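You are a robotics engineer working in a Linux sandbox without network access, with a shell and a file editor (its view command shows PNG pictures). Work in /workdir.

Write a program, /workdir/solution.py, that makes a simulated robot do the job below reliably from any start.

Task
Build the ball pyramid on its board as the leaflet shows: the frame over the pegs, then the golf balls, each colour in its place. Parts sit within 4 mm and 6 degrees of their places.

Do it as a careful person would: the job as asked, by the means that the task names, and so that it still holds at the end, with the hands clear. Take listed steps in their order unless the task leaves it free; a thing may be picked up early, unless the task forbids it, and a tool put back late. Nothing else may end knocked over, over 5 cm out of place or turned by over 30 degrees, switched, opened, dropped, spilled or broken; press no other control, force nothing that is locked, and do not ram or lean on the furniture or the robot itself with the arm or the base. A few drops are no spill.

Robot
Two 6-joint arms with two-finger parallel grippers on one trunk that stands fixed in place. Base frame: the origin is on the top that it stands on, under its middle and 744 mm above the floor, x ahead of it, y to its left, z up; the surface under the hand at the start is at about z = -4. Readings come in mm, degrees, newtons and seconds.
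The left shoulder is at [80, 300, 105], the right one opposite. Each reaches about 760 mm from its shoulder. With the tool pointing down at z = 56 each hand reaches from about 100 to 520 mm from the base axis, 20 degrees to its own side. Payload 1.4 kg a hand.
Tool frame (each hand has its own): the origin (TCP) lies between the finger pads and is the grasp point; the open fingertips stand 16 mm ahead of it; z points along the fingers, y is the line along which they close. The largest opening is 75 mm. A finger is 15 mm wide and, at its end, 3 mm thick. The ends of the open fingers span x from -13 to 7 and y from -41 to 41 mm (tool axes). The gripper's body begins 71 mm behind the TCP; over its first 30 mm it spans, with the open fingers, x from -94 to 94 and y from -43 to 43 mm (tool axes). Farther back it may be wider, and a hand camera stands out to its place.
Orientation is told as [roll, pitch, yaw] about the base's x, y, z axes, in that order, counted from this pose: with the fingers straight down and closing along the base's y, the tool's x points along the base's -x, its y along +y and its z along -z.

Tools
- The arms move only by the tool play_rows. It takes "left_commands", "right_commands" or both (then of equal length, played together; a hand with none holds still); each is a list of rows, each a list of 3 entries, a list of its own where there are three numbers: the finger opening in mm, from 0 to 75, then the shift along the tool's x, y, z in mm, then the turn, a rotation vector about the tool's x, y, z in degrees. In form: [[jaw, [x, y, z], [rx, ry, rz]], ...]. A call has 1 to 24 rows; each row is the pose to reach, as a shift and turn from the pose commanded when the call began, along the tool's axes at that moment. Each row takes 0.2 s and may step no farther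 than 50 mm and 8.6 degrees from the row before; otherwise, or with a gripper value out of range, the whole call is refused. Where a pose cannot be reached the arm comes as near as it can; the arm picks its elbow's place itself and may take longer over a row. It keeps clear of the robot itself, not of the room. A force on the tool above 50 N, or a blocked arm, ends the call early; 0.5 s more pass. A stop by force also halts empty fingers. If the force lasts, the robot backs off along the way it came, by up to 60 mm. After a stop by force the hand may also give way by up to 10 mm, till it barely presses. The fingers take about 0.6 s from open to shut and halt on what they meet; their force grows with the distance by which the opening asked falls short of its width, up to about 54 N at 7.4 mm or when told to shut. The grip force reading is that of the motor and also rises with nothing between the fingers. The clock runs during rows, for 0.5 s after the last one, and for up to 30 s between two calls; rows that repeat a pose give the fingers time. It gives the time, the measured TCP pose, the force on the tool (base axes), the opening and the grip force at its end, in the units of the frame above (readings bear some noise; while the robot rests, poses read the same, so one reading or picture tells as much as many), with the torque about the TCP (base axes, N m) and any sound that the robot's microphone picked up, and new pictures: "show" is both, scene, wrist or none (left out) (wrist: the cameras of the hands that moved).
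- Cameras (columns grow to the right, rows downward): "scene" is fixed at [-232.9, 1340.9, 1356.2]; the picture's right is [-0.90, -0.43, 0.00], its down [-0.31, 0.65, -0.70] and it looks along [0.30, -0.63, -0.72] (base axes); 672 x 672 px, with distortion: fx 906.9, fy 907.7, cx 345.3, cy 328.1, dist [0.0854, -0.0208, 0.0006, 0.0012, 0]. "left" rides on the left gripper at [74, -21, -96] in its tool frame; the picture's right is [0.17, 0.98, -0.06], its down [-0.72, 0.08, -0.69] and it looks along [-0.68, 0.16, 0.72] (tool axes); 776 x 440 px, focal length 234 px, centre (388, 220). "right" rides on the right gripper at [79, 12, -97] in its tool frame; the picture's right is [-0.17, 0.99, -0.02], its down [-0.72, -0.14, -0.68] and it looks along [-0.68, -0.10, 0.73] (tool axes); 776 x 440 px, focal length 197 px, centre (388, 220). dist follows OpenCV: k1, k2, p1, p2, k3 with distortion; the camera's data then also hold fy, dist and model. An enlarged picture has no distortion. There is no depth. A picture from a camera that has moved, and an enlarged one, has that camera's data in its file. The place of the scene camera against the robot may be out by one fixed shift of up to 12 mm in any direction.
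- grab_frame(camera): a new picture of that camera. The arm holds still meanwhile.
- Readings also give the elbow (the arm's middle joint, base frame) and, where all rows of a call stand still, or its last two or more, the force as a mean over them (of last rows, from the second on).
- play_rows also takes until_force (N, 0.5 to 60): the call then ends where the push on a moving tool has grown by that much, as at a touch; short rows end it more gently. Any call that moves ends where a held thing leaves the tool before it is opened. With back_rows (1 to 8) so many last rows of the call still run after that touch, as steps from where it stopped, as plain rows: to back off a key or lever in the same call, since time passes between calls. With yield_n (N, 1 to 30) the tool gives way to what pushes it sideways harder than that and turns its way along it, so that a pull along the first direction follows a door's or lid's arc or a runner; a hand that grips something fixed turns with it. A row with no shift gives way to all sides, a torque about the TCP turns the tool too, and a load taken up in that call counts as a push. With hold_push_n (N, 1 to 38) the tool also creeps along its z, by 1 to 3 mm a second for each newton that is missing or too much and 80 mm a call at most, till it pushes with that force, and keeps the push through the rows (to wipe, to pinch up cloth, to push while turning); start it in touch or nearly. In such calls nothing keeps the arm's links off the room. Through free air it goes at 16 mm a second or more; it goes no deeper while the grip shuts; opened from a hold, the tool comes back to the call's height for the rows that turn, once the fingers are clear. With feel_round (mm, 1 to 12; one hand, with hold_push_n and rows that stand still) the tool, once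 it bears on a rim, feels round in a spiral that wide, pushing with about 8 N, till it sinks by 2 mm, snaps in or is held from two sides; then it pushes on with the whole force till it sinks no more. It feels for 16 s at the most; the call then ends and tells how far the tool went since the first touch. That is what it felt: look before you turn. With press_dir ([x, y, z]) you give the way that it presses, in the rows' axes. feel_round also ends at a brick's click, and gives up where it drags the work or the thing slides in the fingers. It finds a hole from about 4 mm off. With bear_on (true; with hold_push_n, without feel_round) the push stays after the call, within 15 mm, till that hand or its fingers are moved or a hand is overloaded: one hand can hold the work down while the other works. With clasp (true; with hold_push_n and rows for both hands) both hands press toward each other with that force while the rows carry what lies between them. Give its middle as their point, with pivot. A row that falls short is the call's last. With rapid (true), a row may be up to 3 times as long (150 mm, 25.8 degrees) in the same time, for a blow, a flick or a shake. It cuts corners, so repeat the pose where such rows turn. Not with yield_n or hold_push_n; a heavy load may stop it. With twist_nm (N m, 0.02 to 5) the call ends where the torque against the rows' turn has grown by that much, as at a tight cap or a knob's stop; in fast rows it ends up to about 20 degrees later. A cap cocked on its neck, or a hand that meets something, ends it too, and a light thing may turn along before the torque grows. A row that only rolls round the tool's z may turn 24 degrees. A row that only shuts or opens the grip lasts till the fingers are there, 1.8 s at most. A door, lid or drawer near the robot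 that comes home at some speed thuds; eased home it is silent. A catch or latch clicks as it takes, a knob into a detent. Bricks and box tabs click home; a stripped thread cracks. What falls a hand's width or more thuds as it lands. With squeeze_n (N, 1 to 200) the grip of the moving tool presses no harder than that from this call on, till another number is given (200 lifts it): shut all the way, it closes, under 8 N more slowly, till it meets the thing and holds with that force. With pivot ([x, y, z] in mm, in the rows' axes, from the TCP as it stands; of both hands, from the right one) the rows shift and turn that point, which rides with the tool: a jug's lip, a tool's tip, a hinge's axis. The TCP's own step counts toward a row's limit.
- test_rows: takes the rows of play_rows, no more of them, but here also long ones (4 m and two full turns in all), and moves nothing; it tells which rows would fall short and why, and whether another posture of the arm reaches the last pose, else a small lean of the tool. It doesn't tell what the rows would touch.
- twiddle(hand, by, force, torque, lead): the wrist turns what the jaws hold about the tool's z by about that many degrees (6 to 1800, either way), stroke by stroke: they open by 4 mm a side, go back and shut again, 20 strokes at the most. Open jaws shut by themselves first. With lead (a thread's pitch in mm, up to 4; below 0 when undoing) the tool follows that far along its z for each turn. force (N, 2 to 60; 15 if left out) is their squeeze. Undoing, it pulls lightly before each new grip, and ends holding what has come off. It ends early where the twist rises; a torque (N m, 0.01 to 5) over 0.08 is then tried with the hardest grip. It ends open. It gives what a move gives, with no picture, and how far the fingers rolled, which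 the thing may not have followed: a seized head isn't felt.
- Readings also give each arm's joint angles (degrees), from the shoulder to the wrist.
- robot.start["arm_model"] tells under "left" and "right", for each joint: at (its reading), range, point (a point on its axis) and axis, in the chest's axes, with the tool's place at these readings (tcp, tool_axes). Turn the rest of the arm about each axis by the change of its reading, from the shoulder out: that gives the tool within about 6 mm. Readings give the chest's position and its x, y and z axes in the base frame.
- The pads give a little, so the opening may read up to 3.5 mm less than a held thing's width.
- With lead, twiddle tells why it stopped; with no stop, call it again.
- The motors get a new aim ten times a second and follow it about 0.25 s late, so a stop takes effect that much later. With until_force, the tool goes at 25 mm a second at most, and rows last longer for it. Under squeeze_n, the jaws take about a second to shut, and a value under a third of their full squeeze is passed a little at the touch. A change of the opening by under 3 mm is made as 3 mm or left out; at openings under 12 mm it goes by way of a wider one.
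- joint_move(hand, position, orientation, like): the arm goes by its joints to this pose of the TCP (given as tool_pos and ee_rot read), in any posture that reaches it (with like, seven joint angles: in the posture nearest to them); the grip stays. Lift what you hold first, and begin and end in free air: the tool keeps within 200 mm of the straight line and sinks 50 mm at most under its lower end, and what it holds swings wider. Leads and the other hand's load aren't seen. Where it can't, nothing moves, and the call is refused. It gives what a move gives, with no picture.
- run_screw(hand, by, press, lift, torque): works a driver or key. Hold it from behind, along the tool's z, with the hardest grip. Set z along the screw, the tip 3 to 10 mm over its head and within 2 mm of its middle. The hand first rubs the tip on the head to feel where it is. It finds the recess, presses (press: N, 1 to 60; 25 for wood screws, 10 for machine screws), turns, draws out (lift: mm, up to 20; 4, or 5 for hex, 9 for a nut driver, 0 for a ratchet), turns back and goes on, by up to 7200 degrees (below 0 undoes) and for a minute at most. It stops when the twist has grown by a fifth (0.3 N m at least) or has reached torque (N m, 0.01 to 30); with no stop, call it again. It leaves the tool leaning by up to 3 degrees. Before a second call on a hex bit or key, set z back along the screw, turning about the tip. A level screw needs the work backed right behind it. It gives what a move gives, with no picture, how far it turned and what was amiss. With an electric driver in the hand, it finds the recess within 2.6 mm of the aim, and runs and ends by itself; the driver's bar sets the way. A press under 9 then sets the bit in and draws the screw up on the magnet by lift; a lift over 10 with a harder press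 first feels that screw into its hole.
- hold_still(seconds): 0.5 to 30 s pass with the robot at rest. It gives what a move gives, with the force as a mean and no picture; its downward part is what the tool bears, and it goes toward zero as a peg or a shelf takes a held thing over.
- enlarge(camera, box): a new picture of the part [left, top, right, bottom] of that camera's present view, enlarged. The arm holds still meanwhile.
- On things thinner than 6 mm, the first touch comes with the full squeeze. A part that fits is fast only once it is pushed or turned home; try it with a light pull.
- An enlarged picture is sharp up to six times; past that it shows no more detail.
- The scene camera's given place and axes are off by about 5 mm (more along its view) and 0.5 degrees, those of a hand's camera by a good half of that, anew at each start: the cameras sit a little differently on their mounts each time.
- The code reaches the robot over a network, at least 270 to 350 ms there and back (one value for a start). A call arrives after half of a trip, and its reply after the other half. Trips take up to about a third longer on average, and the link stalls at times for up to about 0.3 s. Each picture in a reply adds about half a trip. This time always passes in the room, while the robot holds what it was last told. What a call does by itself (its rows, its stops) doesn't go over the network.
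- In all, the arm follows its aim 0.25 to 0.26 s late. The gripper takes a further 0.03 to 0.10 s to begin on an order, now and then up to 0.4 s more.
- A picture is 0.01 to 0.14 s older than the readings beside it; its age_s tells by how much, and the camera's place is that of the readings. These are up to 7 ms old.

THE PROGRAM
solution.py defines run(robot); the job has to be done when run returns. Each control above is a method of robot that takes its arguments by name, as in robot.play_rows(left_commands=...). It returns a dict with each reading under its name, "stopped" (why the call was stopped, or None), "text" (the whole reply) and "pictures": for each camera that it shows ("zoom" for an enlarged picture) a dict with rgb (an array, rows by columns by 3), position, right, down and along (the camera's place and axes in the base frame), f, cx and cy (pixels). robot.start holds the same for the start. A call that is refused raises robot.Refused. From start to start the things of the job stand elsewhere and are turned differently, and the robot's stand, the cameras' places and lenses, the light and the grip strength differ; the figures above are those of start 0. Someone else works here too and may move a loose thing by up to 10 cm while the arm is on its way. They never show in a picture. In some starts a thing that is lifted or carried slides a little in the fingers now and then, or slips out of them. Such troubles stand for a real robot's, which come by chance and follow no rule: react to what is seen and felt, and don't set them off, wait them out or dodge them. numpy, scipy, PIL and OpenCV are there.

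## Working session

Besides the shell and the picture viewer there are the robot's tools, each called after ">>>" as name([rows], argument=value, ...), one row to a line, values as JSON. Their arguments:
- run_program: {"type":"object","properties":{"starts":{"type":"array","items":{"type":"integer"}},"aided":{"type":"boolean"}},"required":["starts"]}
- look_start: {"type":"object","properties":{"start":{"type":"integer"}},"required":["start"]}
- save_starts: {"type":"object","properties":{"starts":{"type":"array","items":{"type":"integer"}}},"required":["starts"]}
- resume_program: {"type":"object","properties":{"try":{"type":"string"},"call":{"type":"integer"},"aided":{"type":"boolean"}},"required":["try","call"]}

Start 0 reads:
time: 0.0
left_tool_pos: [396.2, 296.2, 116.4]
left_ee_rot: [-0.3, 0.9, 0.0]
left_force: [0.6, -0.1, -0.1]
left_torque: [-0.01, 0.0, 0.0]
left_width: 75.0
left_finger_force: 0.1
left_joint angles: [0.4, 25.1, 0.0, 75.9, 79.9, 89.7, 0.4]
left_elbow: [192.0, 298.8, 344.0]
right_tool_pos: [396.1, -296.1, 121.7]
right_ee_rot: [0.3, 1.6, -0.2]
right_force: [-0.8, 0.6, -0.3]
right_torque: [-0.02, 0.0, 0.04]
right_width: 75.0
right_finger_force: 0.1
right_joint angles: [0.4, 25.9, 0.0, 73.7, 82.0, 89.7, 0.6]
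right_elbow: [195.0, -299.1, 342.9]
chest position: [0.0, -0.1, 105.0]
chest axes: [[1.0, 0.0, 0.0], [0.0, 1.0, 0.0], [0.0, 0.0, 1.0]]
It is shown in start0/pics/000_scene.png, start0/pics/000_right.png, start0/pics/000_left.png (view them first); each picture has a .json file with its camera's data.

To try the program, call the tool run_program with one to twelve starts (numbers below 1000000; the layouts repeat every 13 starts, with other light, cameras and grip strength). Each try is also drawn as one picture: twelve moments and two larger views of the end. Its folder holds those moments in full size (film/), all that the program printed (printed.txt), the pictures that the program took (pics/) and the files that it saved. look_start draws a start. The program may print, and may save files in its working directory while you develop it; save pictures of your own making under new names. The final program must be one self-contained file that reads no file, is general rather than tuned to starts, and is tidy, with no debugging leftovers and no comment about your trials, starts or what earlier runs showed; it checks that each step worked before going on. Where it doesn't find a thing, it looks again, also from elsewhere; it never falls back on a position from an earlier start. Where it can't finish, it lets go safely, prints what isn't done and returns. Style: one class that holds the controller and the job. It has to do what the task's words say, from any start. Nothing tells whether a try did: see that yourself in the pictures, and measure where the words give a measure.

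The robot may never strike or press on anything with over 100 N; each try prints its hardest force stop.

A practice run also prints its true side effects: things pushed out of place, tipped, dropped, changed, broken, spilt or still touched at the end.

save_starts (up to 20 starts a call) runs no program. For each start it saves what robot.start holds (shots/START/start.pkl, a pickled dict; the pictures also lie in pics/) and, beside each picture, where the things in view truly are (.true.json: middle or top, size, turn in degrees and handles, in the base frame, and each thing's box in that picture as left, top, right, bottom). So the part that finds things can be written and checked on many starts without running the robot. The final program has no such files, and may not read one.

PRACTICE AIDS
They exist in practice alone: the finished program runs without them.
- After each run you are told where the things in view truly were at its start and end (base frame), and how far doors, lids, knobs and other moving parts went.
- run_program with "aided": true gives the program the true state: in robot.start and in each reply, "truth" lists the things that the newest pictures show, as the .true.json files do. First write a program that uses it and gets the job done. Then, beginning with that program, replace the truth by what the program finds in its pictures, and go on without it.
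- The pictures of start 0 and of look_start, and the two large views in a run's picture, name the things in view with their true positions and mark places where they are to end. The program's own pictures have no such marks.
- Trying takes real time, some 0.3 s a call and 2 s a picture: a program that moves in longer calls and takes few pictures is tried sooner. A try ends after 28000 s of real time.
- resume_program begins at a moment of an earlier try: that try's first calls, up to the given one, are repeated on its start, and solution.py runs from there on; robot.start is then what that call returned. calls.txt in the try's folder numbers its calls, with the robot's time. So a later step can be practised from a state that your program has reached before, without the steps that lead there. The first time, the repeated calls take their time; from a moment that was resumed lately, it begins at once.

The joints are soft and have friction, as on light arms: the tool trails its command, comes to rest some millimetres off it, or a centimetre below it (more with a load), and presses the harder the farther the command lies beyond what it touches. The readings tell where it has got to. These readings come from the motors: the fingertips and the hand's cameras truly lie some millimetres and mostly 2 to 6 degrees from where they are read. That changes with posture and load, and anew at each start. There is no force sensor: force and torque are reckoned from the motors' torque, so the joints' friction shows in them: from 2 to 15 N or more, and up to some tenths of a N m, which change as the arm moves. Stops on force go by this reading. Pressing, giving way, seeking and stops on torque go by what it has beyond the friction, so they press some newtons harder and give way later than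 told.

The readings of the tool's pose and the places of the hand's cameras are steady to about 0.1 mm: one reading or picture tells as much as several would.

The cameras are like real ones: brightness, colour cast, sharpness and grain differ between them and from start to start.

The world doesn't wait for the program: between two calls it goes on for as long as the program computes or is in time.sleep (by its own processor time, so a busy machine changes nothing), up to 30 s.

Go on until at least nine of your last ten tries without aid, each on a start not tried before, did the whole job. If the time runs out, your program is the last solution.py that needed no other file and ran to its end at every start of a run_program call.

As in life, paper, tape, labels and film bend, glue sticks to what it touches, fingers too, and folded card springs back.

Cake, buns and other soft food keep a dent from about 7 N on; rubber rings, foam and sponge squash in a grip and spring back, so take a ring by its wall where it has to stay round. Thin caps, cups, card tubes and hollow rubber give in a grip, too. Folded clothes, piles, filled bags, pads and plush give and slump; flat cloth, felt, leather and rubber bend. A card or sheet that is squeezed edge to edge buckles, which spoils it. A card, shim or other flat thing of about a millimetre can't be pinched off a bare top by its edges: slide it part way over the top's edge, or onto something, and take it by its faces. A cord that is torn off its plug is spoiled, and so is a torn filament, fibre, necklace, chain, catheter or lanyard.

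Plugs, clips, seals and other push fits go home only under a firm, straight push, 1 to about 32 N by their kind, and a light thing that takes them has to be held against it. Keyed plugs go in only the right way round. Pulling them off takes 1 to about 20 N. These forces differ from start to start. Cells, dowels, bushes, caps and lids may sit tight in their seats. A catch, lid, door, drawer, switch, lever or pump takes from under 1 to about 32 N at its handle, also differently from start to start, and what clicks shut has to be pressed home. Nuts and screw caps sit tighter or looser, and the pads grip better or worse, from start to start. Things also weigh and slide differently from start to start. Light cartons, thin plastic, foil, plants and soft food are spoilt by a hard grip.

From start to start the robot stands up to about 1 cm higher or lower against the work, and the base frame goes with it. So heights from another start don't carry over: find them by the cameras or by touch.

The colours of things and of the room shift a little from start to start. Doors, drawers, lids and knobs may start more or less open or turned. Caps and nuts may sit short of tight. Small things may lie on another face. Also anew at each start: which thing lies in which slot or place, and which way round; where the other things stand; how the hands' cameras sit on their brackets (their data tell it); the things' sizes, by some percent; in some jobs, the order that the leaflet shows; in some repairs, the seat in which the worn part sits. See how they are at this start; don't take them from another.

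```bash
cd /workdir && ls -laR . | head -50 && cat start0/pics/*.json && nproc && free -g && python3 -c "import cv2, numpy, scipy; print(cv2.__version__, numpy.__version__, scipy.__version__)"
```

```text
.:
total 16
drwxr-xr-x  4 agent agent 4096 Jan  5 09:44 .
drwxr-xr-x 22 root  root  4096 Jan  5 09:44 ..
drwxr-xr-x  2 agent agent 4096 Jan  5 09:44 pics
drwxr-xr-x  3 agent agent 4096 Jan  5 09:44 start0

./pics:
total 8
drwxr-xr-x 2 agent agent 4096 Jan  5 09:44 .
drwxr-xr-x 4 agent agent 4096 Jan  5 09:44 ..

./start0:
total 12
drwxr-xr-x 3 agent agent 4096 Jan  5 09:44 .
drwxr-xr-x 4 agent agent 4096 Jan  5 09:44 ..
drwxr-xr-x 2 agent agent 4096 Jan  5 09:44 pics

./start0/pics:
total 1524
drwxr-xr-x 2 agent agent   4096 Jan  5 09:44 .
drwxr-xr-x 3 agent agent   4096 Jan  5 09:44 ..
-rw-r--r-- 1 agent agent    193 Jan  1  1970 000_left.json
-rw-r--r-- 1 agent agent 538654 Jan  1  1970 000_left.png
-rw-r--r-- 1 agent agent    196 Jan  1  1970 000_right.json
-rw-r--r-- 1 agent agent 383897 Jan  1  1970 000_right.png
-rw-r--r-- 1 agent agent    276 Jan  1  1970 000_scene.json
-rw-r--r-- 1 agent agent 610590 Jan  1  1970 000_scene.png
{"position": [322.9, 277.9, 213.6], "right": [-0.1684, 0.9838, 0.0614], "down": [0.7268, 0.0819, 0.682], "along": [0.666, 0.1595, -0.7288], "f": 233.7, "cx": 388.0, "cy": 220.0, "age_s": 0.095}{"position": [318.7, -284.5, 220.1], "right": [0.1748, 0.9844, 0.0186], "down": [0.7365, -0.1433, 0.661], "along": [0.6534, -0.1018, -0.7501], "f": 196.6, "cx": 388.0, "cy": 220.0, "age_s": 0.104}{"position": [-232.9, 1340.9, 1356.2], "right": [-0.9043, -0.427, 0.0], "down": [-0.3055, 0.6469, -0.6987], "along": [0.2983, -0.6318, -0.7154], "f": 906.9, "cx": 345.3, "cy": 328.1, "fy": 907.7, "dist": [0.0854, -0.0208, 0.0006, 0.0012, 0], "model": "radial",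 "age_s": 0.099}2
               total        used        free      shared  buff/cache   available
Mem:               3           0           3           0           0           3
Swap:              0           0           0
4.12.0 2.3.5 1.16.1
```

View /workdir/start0/pics/000_scene.png

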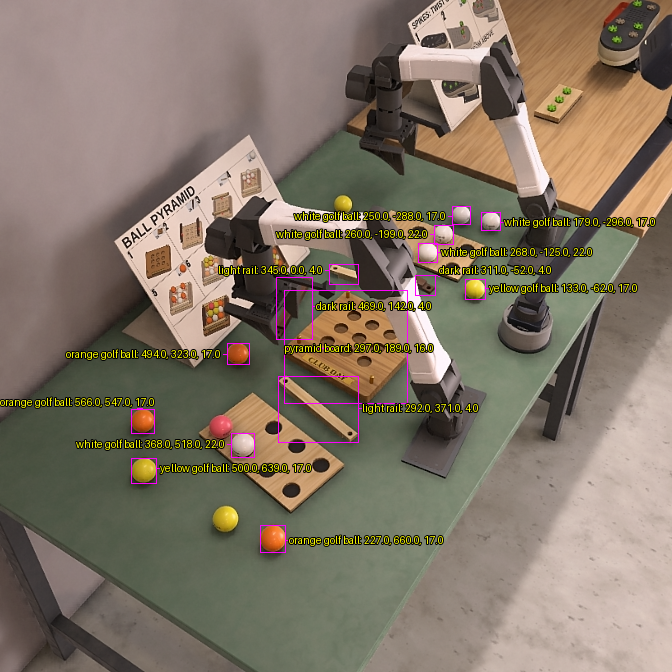

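View /workdir/start0/pics/000_right.png

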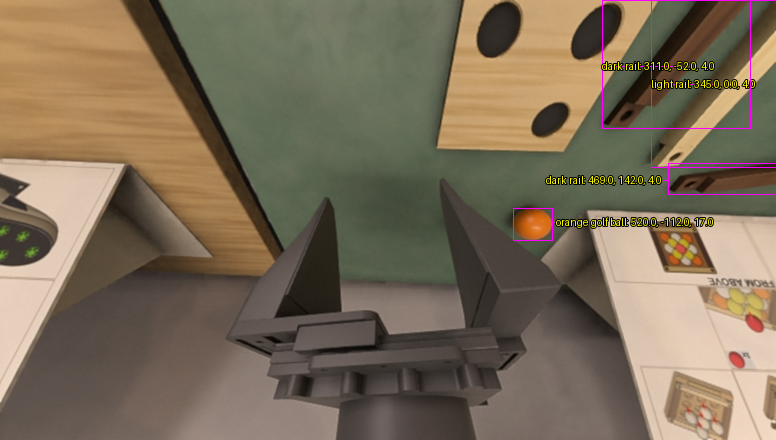

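View /workdir/start0/pics/000_left.png

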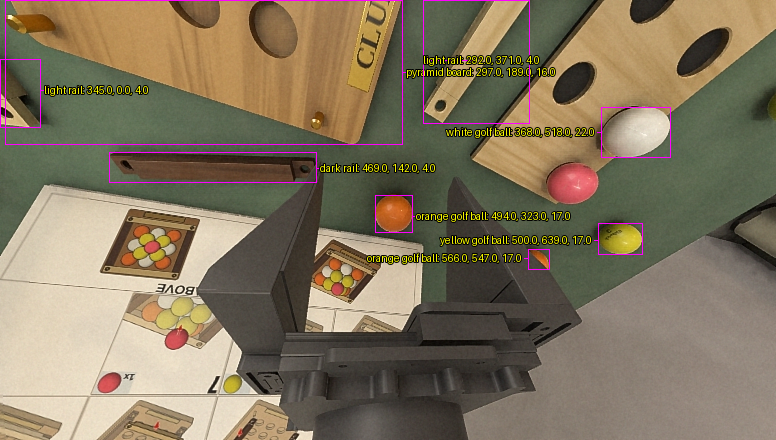

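>>> save_starts(starts=[0,1,2,3,4,5,6,7,8,9,10,11,12,13,14,15,16,17,18,19])

```text
shots/0: start.pkl, pics/000_scene.true.json, pics/000_right.true.json, pics/000_left.true.json
shots/1: start.pkl, pics/000_scene.true.json, pics/000_right.true.json, pics/000_left.true.json
shots/2: start.pkl, pics/000_scene.true.json, pics/000_right.true.json, pics/000_left.true.json
shots/3: start.pkl, pics/000_scene.true.json, pics/000_right.true.json, pics/000_left.true.json
shots/4: start.pkl, pics/000_scene.true.json, pics/000_right.true.json, pics/000_left.true.json
shots/5: start.pkl, pics/000_scene.true.json, pics/000_right.true.json, pics/000_left.true.json
shots/6: start.pkl, pics/000_scene.true.json, pics/000_right.true.json, pics/000_left.true.json
shots/7: start.pkl, pics/000_scene.true.json, pics/000_right.true.json, pics/000_left.true.json
shots/8: start.pkl, pics/000_scene.true.json, pics/000_right.true.json, pics/000_left.true.json
shots/9: start.pkl, pics/000_scene.true.json, pics/000_right.true.json, pics/000_left.true.json
shots/10: start.pkl, pics/000_scene.true.json, pics/000_right.true.json, pics/000_left.true.json
shots/11: start.pkl, pics/000_scene.true.json, pics/000_right.true.json, pics/000_left.true.json
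shots/12: start.pkl, pics/000_scene.true.json, pics/000_right.true.json, pics/000_left.true.json
shots/13: start.pkl, pics/000_scene.true.json, pics/000_right.true.json, pics/000_left.true.json
shots/14: start.pkl, pics/000_scene.true.json, pics/000_right.true.json, pics/000_left.true.json
shots/15: start.pkl, pics/000_scene.true.json, pics/000_right.true.json, pics/000_left.true.json
shots/16: start.pkl, pics/000_scene.true.json, pics/000_right.true.json, pics/000_left.true.json
shots/17: start.pkl, pics/000_scene.true.json, pics/000_right.true.json, pics/000_left.true.json
shots/18: start.pkl, pics/000_scene.true.json, pics/000_right.true.json, pics/000_left.true.json
shots/19: start.pkl, pics/000_scene.true.json, pics/000_right.true.json, pics/000_left.true.json
```

```bash
cd /workdir && ls shots/0 shots/0/pics && cat shots/0/pics/000_scene.true.json && echo && cat shots/0/pics/000_left.true.json && python3 -c "
import pickle
s=pickle.load(open('shots/0/start.pkl','rb'))
for k,v in s.items():
    if k=='pictures':
        for c,p in v.items():
            print(c,{a:(b.shape if hasattr(b,'shape') and b.size>10 else b) for a,b in p.items()})
    else: print(k,':',v)
"
```

```text
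shots/0:
pics
start.pkl

shots/0/pics:
000_left.json
000_left.png
000_left.true.json
000_right.json
000_right.png
000_right.true.json
000_scene.json
000_scene.png
000_scene.true.json
{"time_s": 0.0, "things": [{"name": "pyramid board", "centre": [297.0, 189.0, 16.0], "size": [209.0, 215.0, 41.0], "yaw": 169.0, "tilt": 0, "foot_top_z": [-4.0, 36.0], "box": [284, 290, 407, 403]}, {"name": "dark rail", "centre": [469.0, 142.0, 4.0], "size": [186.0, 20.0, 16.0], "yaw": -84.0, "tilt": 0, "foot_top_z": [-4.0, 11.0], "box": [276, 277, 312, 339]}, {"name": "light rail", "centre": [345.0, 0.0, 4.0], "size": [200.0, 20.0, 16.0], "yaw": 1.0, "tilt": 0, "foot_top_z": [-4.0, 12.0], "box": [329, 264, 358, 284]}, {"name": "dark rail", "centre": [311.0, -52.0, 4.0], "size": [186.0, 20.0, 16.0], "yaw": 170.0, "tilt": 0, "foot_top_z": [-4.0, 11.0], "box": [415, 275, 435, 295]}, {"name": "light rail", "centre": [292.0, 371.0, 4.0], "size": [200.0, 20.0, 16.0], "yaw": 160.0, "tilt": 0, "foot_top_z": [-4.0, 12.0], "box": [278, 376, 358, 442]}, {"name": "orange golf ball", "centre": [566.0, 547.0, 17.0], "size": [43.0, 43.0, 43.0], "yaw": -34.0, "tilt": 0, "foot_top_z": [-4.0, 38.0], "box": [131, 409, 154, 433]}, {"name": "white golf ball", "centre": [179.0, -296.0, 17.0], "size": [43.0, 43.0, 43.0], "yaw": -164.0, "tilt": 0, "foot_top_z": [-4.0, 38.0], "box": [481, 212, 500, 230]}, {"name": "orange golf ball", "centre": [494.0, 323.0, 17.0], "size": [43.0, 43.0, 43.0], "yaw": 51.0, "tilt": 0, "foot_top_z": [-4.0, 38.0], "box": [227, 343, 249, 364]}, {"name": "white golf ball", "centre": [250.0, -288.0, 17.0], "size": [43.0, 43.0, 43.0], "yaw": -90.0, "tilt": 0, "foot_top_z": [-4.0, 38.0], "box": [452, 206, 470, 224]}, {"name": "white golf ball", "centre": [368.0, 518.0, 22.0], "size": [43.0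, 43.0, 43.0], "yaw": 167.0, "tilt": 7, "foot_top_z": [-3.0, 46.0], "box": [231, 433, 254, 457]}, {"name": "white golf ball", "centre": [260.0, -199.0, 22.0], "size": [43.0, 43.0, 43.0], "yaw": -177.0, "tilt": 12, "foot_top_z": [-5.0, 48.0], "box": [434, 225, 453, 244]}, {"name": "orange golf ball", "centre": [227.0, 660.0, 17.0], "size": [43.0, 43.0, 43.0], "yaw": 69.0, "tilt": 0, "foot_top_z": [-4.0, 38.0], "box": [260, 525, 285, 552]}, {"name": "white golf ball", "centre": [268.0, -125.0, 22.0], "size": [43.0, 43.0, 43.0], "yaw": -33.0, "tilt": 2, "foot_top_z": [-1.0, 44.0], "box": [418, 243, 437, 262]}, {"name": "orange golf ball", "centre": [520.0, -112.0, 17.0], "size": [43.0, 43.0, 43.0], "yaw": 112.0, "tilt": 0, "foot_top_z": [-4.0, 38.0]}, {"name": "yellow golf ball", "centre": [500.0, 639.0, 17.0], "size": [43.0, 43.0, 43.0], "yaw": -20.0, "tilt": 0, "foot_top_z": [-4.0, 38.0], "box": [131, 458, 156, 483]}, {"name": "yellow golf ball", "centre": [133.0, -62.0, 17.0], "size": [43.0, 43.0, 43.0], "yaw": 30.0, "tilt": 0, "foot_top_z": [-4.0, 38.0], "box": [465, 279, 485, 299]}]}
{"time_s": 0.0, "things": [{"name": "pyramid board", "centre": [297.0, 189.0, 16.0], "size": [209.0, 215.0, 41.0], "yaw": 169.0, "tilt": 0, "foot_top_z": [-4.0, 36.0], "box": [5, 0, 402, 144]}, {"name": "dark rail", "centre": [469.0, 142.0, 4.0], "size": [186.0, 20.0, 16.0], "yaw": -84.0, "tilt": 0, "foot_top_z": [-4.0, 11.0], "box": [109, 152, 316, 182]}, {"name": "light rail", "centre": [345.0, 0.0, 4.0], "size": [200.0, 20.0, 16.0], "yaw": 1.0, "tilt": 0, "foot_top_z": [-4.0, 12.0], "box": [0, 59, 40, 127]}, {"name": "dark rail", "centre": [311.0, -52.0, 4.0], "size": [186.0, 20.0, 16.0], "yaw": 170.0, "tilt": 0, "foot_top_z": [-4.0, 11.0]}, {"name": "light rail", "centre": [292.0, 371.0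, 4.0], "size": [200.0, 20.0, 16.0], "yaw": 160.0, "tilt": 0, "foot_top_z": [-4.0, 12.0], "box": [423, 0, 529, 123]}, {"name": "orange golf ball", "centre": [566.0, 547.0, 17.0], "size": [43.0, 43.0, 43.0], "yaw": -34.0, "tilt": 0, "foot_top_z": [-4.0, 38.0], "box": [528, 249, 549, 269]}, {"name": "white golf ball", "centre": [179.0, -296.0, 17.0], "size": [43.0, 43.0, 43.0], "yaw": -164.0, "tilt": 0, "foot_top_z": [-4.0, 38.0]}, {"name": "orange golf ball", "centre": [494.0, 323.0, 17.0], "size": [43.0, 43.0, 43.0], "yaw": 51.0, "tilt": 0, "foot_top_z": [-4.0, 38.0], "box": [375, 195, 412, 232]}, {"name": "white golf ball", "centre": [250.0, -288.0, 17.0], "size": [43.0, 43.0, 43.0], "yaw": -90.0, "tilt": 0, "foot_top_z": [-4.0, 38.0]}, {"name": "white golf ball", "centre": [368.0, 518.0, 22.0], "size": [43.0, 43.0, 43.0], "yaw": 167.0, "tilt": 7, "foot_top_z": [-3.0, 46.0], "box": [601, 107, 670, 157]}, {"name": "white golf ball", "centre": [260.0, -199.0, 22.0], "size": [43.0, 43.0, 43.0], "yaw": -177.0, "tilt": 12, "foot_top_z": [-5.0, 48.0]}, {"name": "orange golf ball", "centre": [227.0, 660.0, 17.0], "size": [43.0, 43.0, 43.0], "yaw": 69.0, "tilt": 0, "foot_top_z": [-4.0, 38.0]}, {"name": "white golf ball", "centre": [268.0, -125.0, 22.0], "size": [43.0, 43.0, 43.0], "yaw": -33.0, "tilt": 2, "foot_top_z": [-1.0, 44.0]}, {"name": "orange golf ball", "centre": [520.0, -112.0, 17.0], "size": [43.0, 43.0, 43.0], "yaw": 112.0, "tilt": 0, "foot_top_z": [-4.0, 38.0]}, {"name": "yellow golf ball", "centre": [500.0, 639.0, 17.0], "size": [43.0, 43.0, 43.0], "yaw": -20.0, "tilt": 0, "foot_top_z": [-4.0, 38.0], "box": [598, 223, 642, 254]}, {"name": "yellow golf ball", "centre": [133.0, -62.0, 17.0], "size": [43.0, 43.0, 43.0], "yaw": 30.0, "tilt": 0, "foot_top_z": [-4.0, 38.0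]}]}stopped : None
text : time: 0.0
left_tool_pos: [396.2, 296.2, 116.4]
left_ee_rot: [-0.3, 0.9, 0.0]
left_force: [0.6, -0.1, -0.1]
left_torque: [-0.01, 0.0, 0.0]
left_width: 75.0
left_finger_force: 0.1
left_joint angles: [0.4, 25.1, 0.0, 75.9, 79.9, 89.7, 0.4]
left_elbow: [192.0, 298.8, 344.0]
right_tool_pos: [396.1, -296.1, 121.7]
right_ee_rot: [0.3, 1.6, -0.2]
right_force: [-0.8, 0.6, -0.3]
right_torque: [-0.02, 0.0, 0.04]
right_width: 75.0
right_finger_force: 0.1
right_joint angles: [0.4, 25.9, 0.0, 73.7, 82.0, 89.7, 0.6]
right_elbow: [195.0, -299.1, 342.9]
chest position: [0.0, -0.1, 105.0]
chest axes: [[1.0, 0.0, 0.0], [0.0, 1.0, 0.0], [0.0, 0.0, 1.0]]
time : 0.0
left_tool_pos : [396.2, 296.2, 116.4]
left_ee_rot : [-0.3, 0.9, 0.0]
left_force : [0.6, -0.1, -0.1]
left_torque : [-0.01, 0.0, 0.0]
left_width : 75.0
left_finger_force : 0.1
left_joint angles : [0.4, 25.1, 0.0, 75.9, 79.9, 89.7, 0.4]
left_elbow : [192.0, 298.8, 344.0]
right_tool_pos : [396.1, -296.1, 121.7]
right_ee_rot : [0.3, 1.6, -0.2]
right_force : [-0.8, 0.6, -0.3]
right_torque : [-0.02, 0.0, 0.04]
right_width : 75.0
right_finger_force : 0.1
right_joint angles : [0.4, 25.9, 0.0, 73.7, 82.0, 89.7, 0.6]
right_elbow : [195.0, -299.1, 342.9]
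chest position : [0.0, -0.1, 105.0]
chest axes : [[1.0, 0.0, 0.0], [0.0, 1.0, 0.0], [0.0, 0.0, 1.0]]
scene {'position': array([-232.9, 1340.9, 1356.2]), 'right': array([-0.9043, -0.427 ,  0.    ]), 'down': array([-0.3055,  0.6469, -0.6987]), 'along': array([ 0.2983, -0.6318, -0.7154]), 'f': 906.9, 'cx': 345.3, 'cy': 328.1, 'fy': 907.7, 'dist': array([ 0.0854, -0.0208,  0.0006,  0.0012,  0.    ]), 'model': 'radial', 'age_s': 0.099, 'rgb': (672, 672, 3)}
right {'position': array([ 318.7, -284.5,  220.1]), 'right': array([0.1748, 0.9844, 0.0186]), 'down': array([ 0.7365, -0.1433,  0.661 ]), 'along': array([ 0.6534, -0.1018, -0.7501]), 'f': 196.6, 'cx': 388.0, 'cy': 220.0, 'age_s': 0.104, 'rgb': (440, 776, 3)}
left {'position': array([322.9, 277.9, 213.6]), 'right': array([-0.1684,  0.9838,  0.0614]), 'down': array([0.7268, 0.0819, 0.682 ]), 'along': array([ 0.666 ,  0.1595, -0.7288]), 'f': 233.7, 'cx': 388.0, 'cy': 220.0, 'age_s': 0.095, 'rgb': (440, 776, 3)}
arm_model : {'left': {'at': [0.43, 25.14, 0.0, 75.91, 79.87, 89.71, 0.43], 'range': [[-148.0, 173.0], [-88.0, 118.0], [0.0, 0.0], [2.0, 175.0], [-88.0, 88.0], [2.0, 178.0], [-118.0, 118.0]], 'point': [[60.0, 300.0, -40.9], [80.0, 299.8, 0.0], [80.0, 299.8, 0.0], [192.2, 299.0, 239.0], [444.1, 297.1, 251.0], [482.4, 296.9, 176.3], [442.3, 297.0, 141.7]], 'axis': [[0.0, 0.0, -1.0], [0.0074, 1.0, 0.0], [0.0, 0.0, 0.0], [0.0074, 1.0, 0.0], [0.0074, 1.0, 0.0], [0.9998, -0.0074, -0.0161], [0.0162, 0.0049, 0.9999]], 'slides': [False, False, False, False, False, False, False], 'tcp': [396.2, 296.3, 11.4], 'tool_axes': [[-0.9999, 0.0, 0.0162], [-0.0001, 1.0, -0.0049], [-0.0162, -0.0049, -0.9999]]}, 'right': {'at': [0.4, 25.9, 0.0, 73.74, 81.96, 89.7, 0.6], 'range': [[-148.0, 173.0], [-88.0, 118.0], [0.0, 0.0], [2.0, 175.0], [-88.0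, 88.0], [2.0, 178.0], [-118.0, 118.0]], 'point': [[60.0, -300.0, -40.9], [80.0, -299.8, 0.0], [80.0, -299.8, 0.0], [195.3, -299.0, 237.5], [446.9, -297.3, 255.6], [484.3, -297.0, 180.6], [443.8, -297.1, 146.4]], 'axis': [[0.0, 0.0, 1.0], [-0.007, 1.0, 0.0], [0.0, 0.0, 0.0], [-0.007, 1.0, 0.0], [-0.007, 1.0, 0.0], [-0.9996, -0.007, 0.0279], [-0.028, 0.0051, -0.9996]], 'slides': [False, False, False, False, False, False, False], 'tcp': [396.2, -296.3, 16.7], 'tool_axes': [[-0.9996, 0.0035, 0.028], [0.0036, 1.0, 0.005], [-0.028, 0.0051, -0.9996]]}}
```

```bash
cd /workdir && mkdir -p v && python3 -c "
import pickle,cv2,numpy as np
for g in range(4):
    ims=[]
    for i in range(4*g,4*g+4):
        s=pickle.load(open(f'shots/{i}/start.pkl','rb'))
        im=s['pictures']['scene']['rgb'][:,:,::-1].copy()
        cv2.putText(im,str(i),(10,30),0,1,(0,255,255),2)
        ims.append(im)
    cv2.imwrite(f'v/m{g}.png',np.vstack([np.hstack(ims[:2]),np.hstack(ims[2:])]))
"
```

```text
(no output)
```

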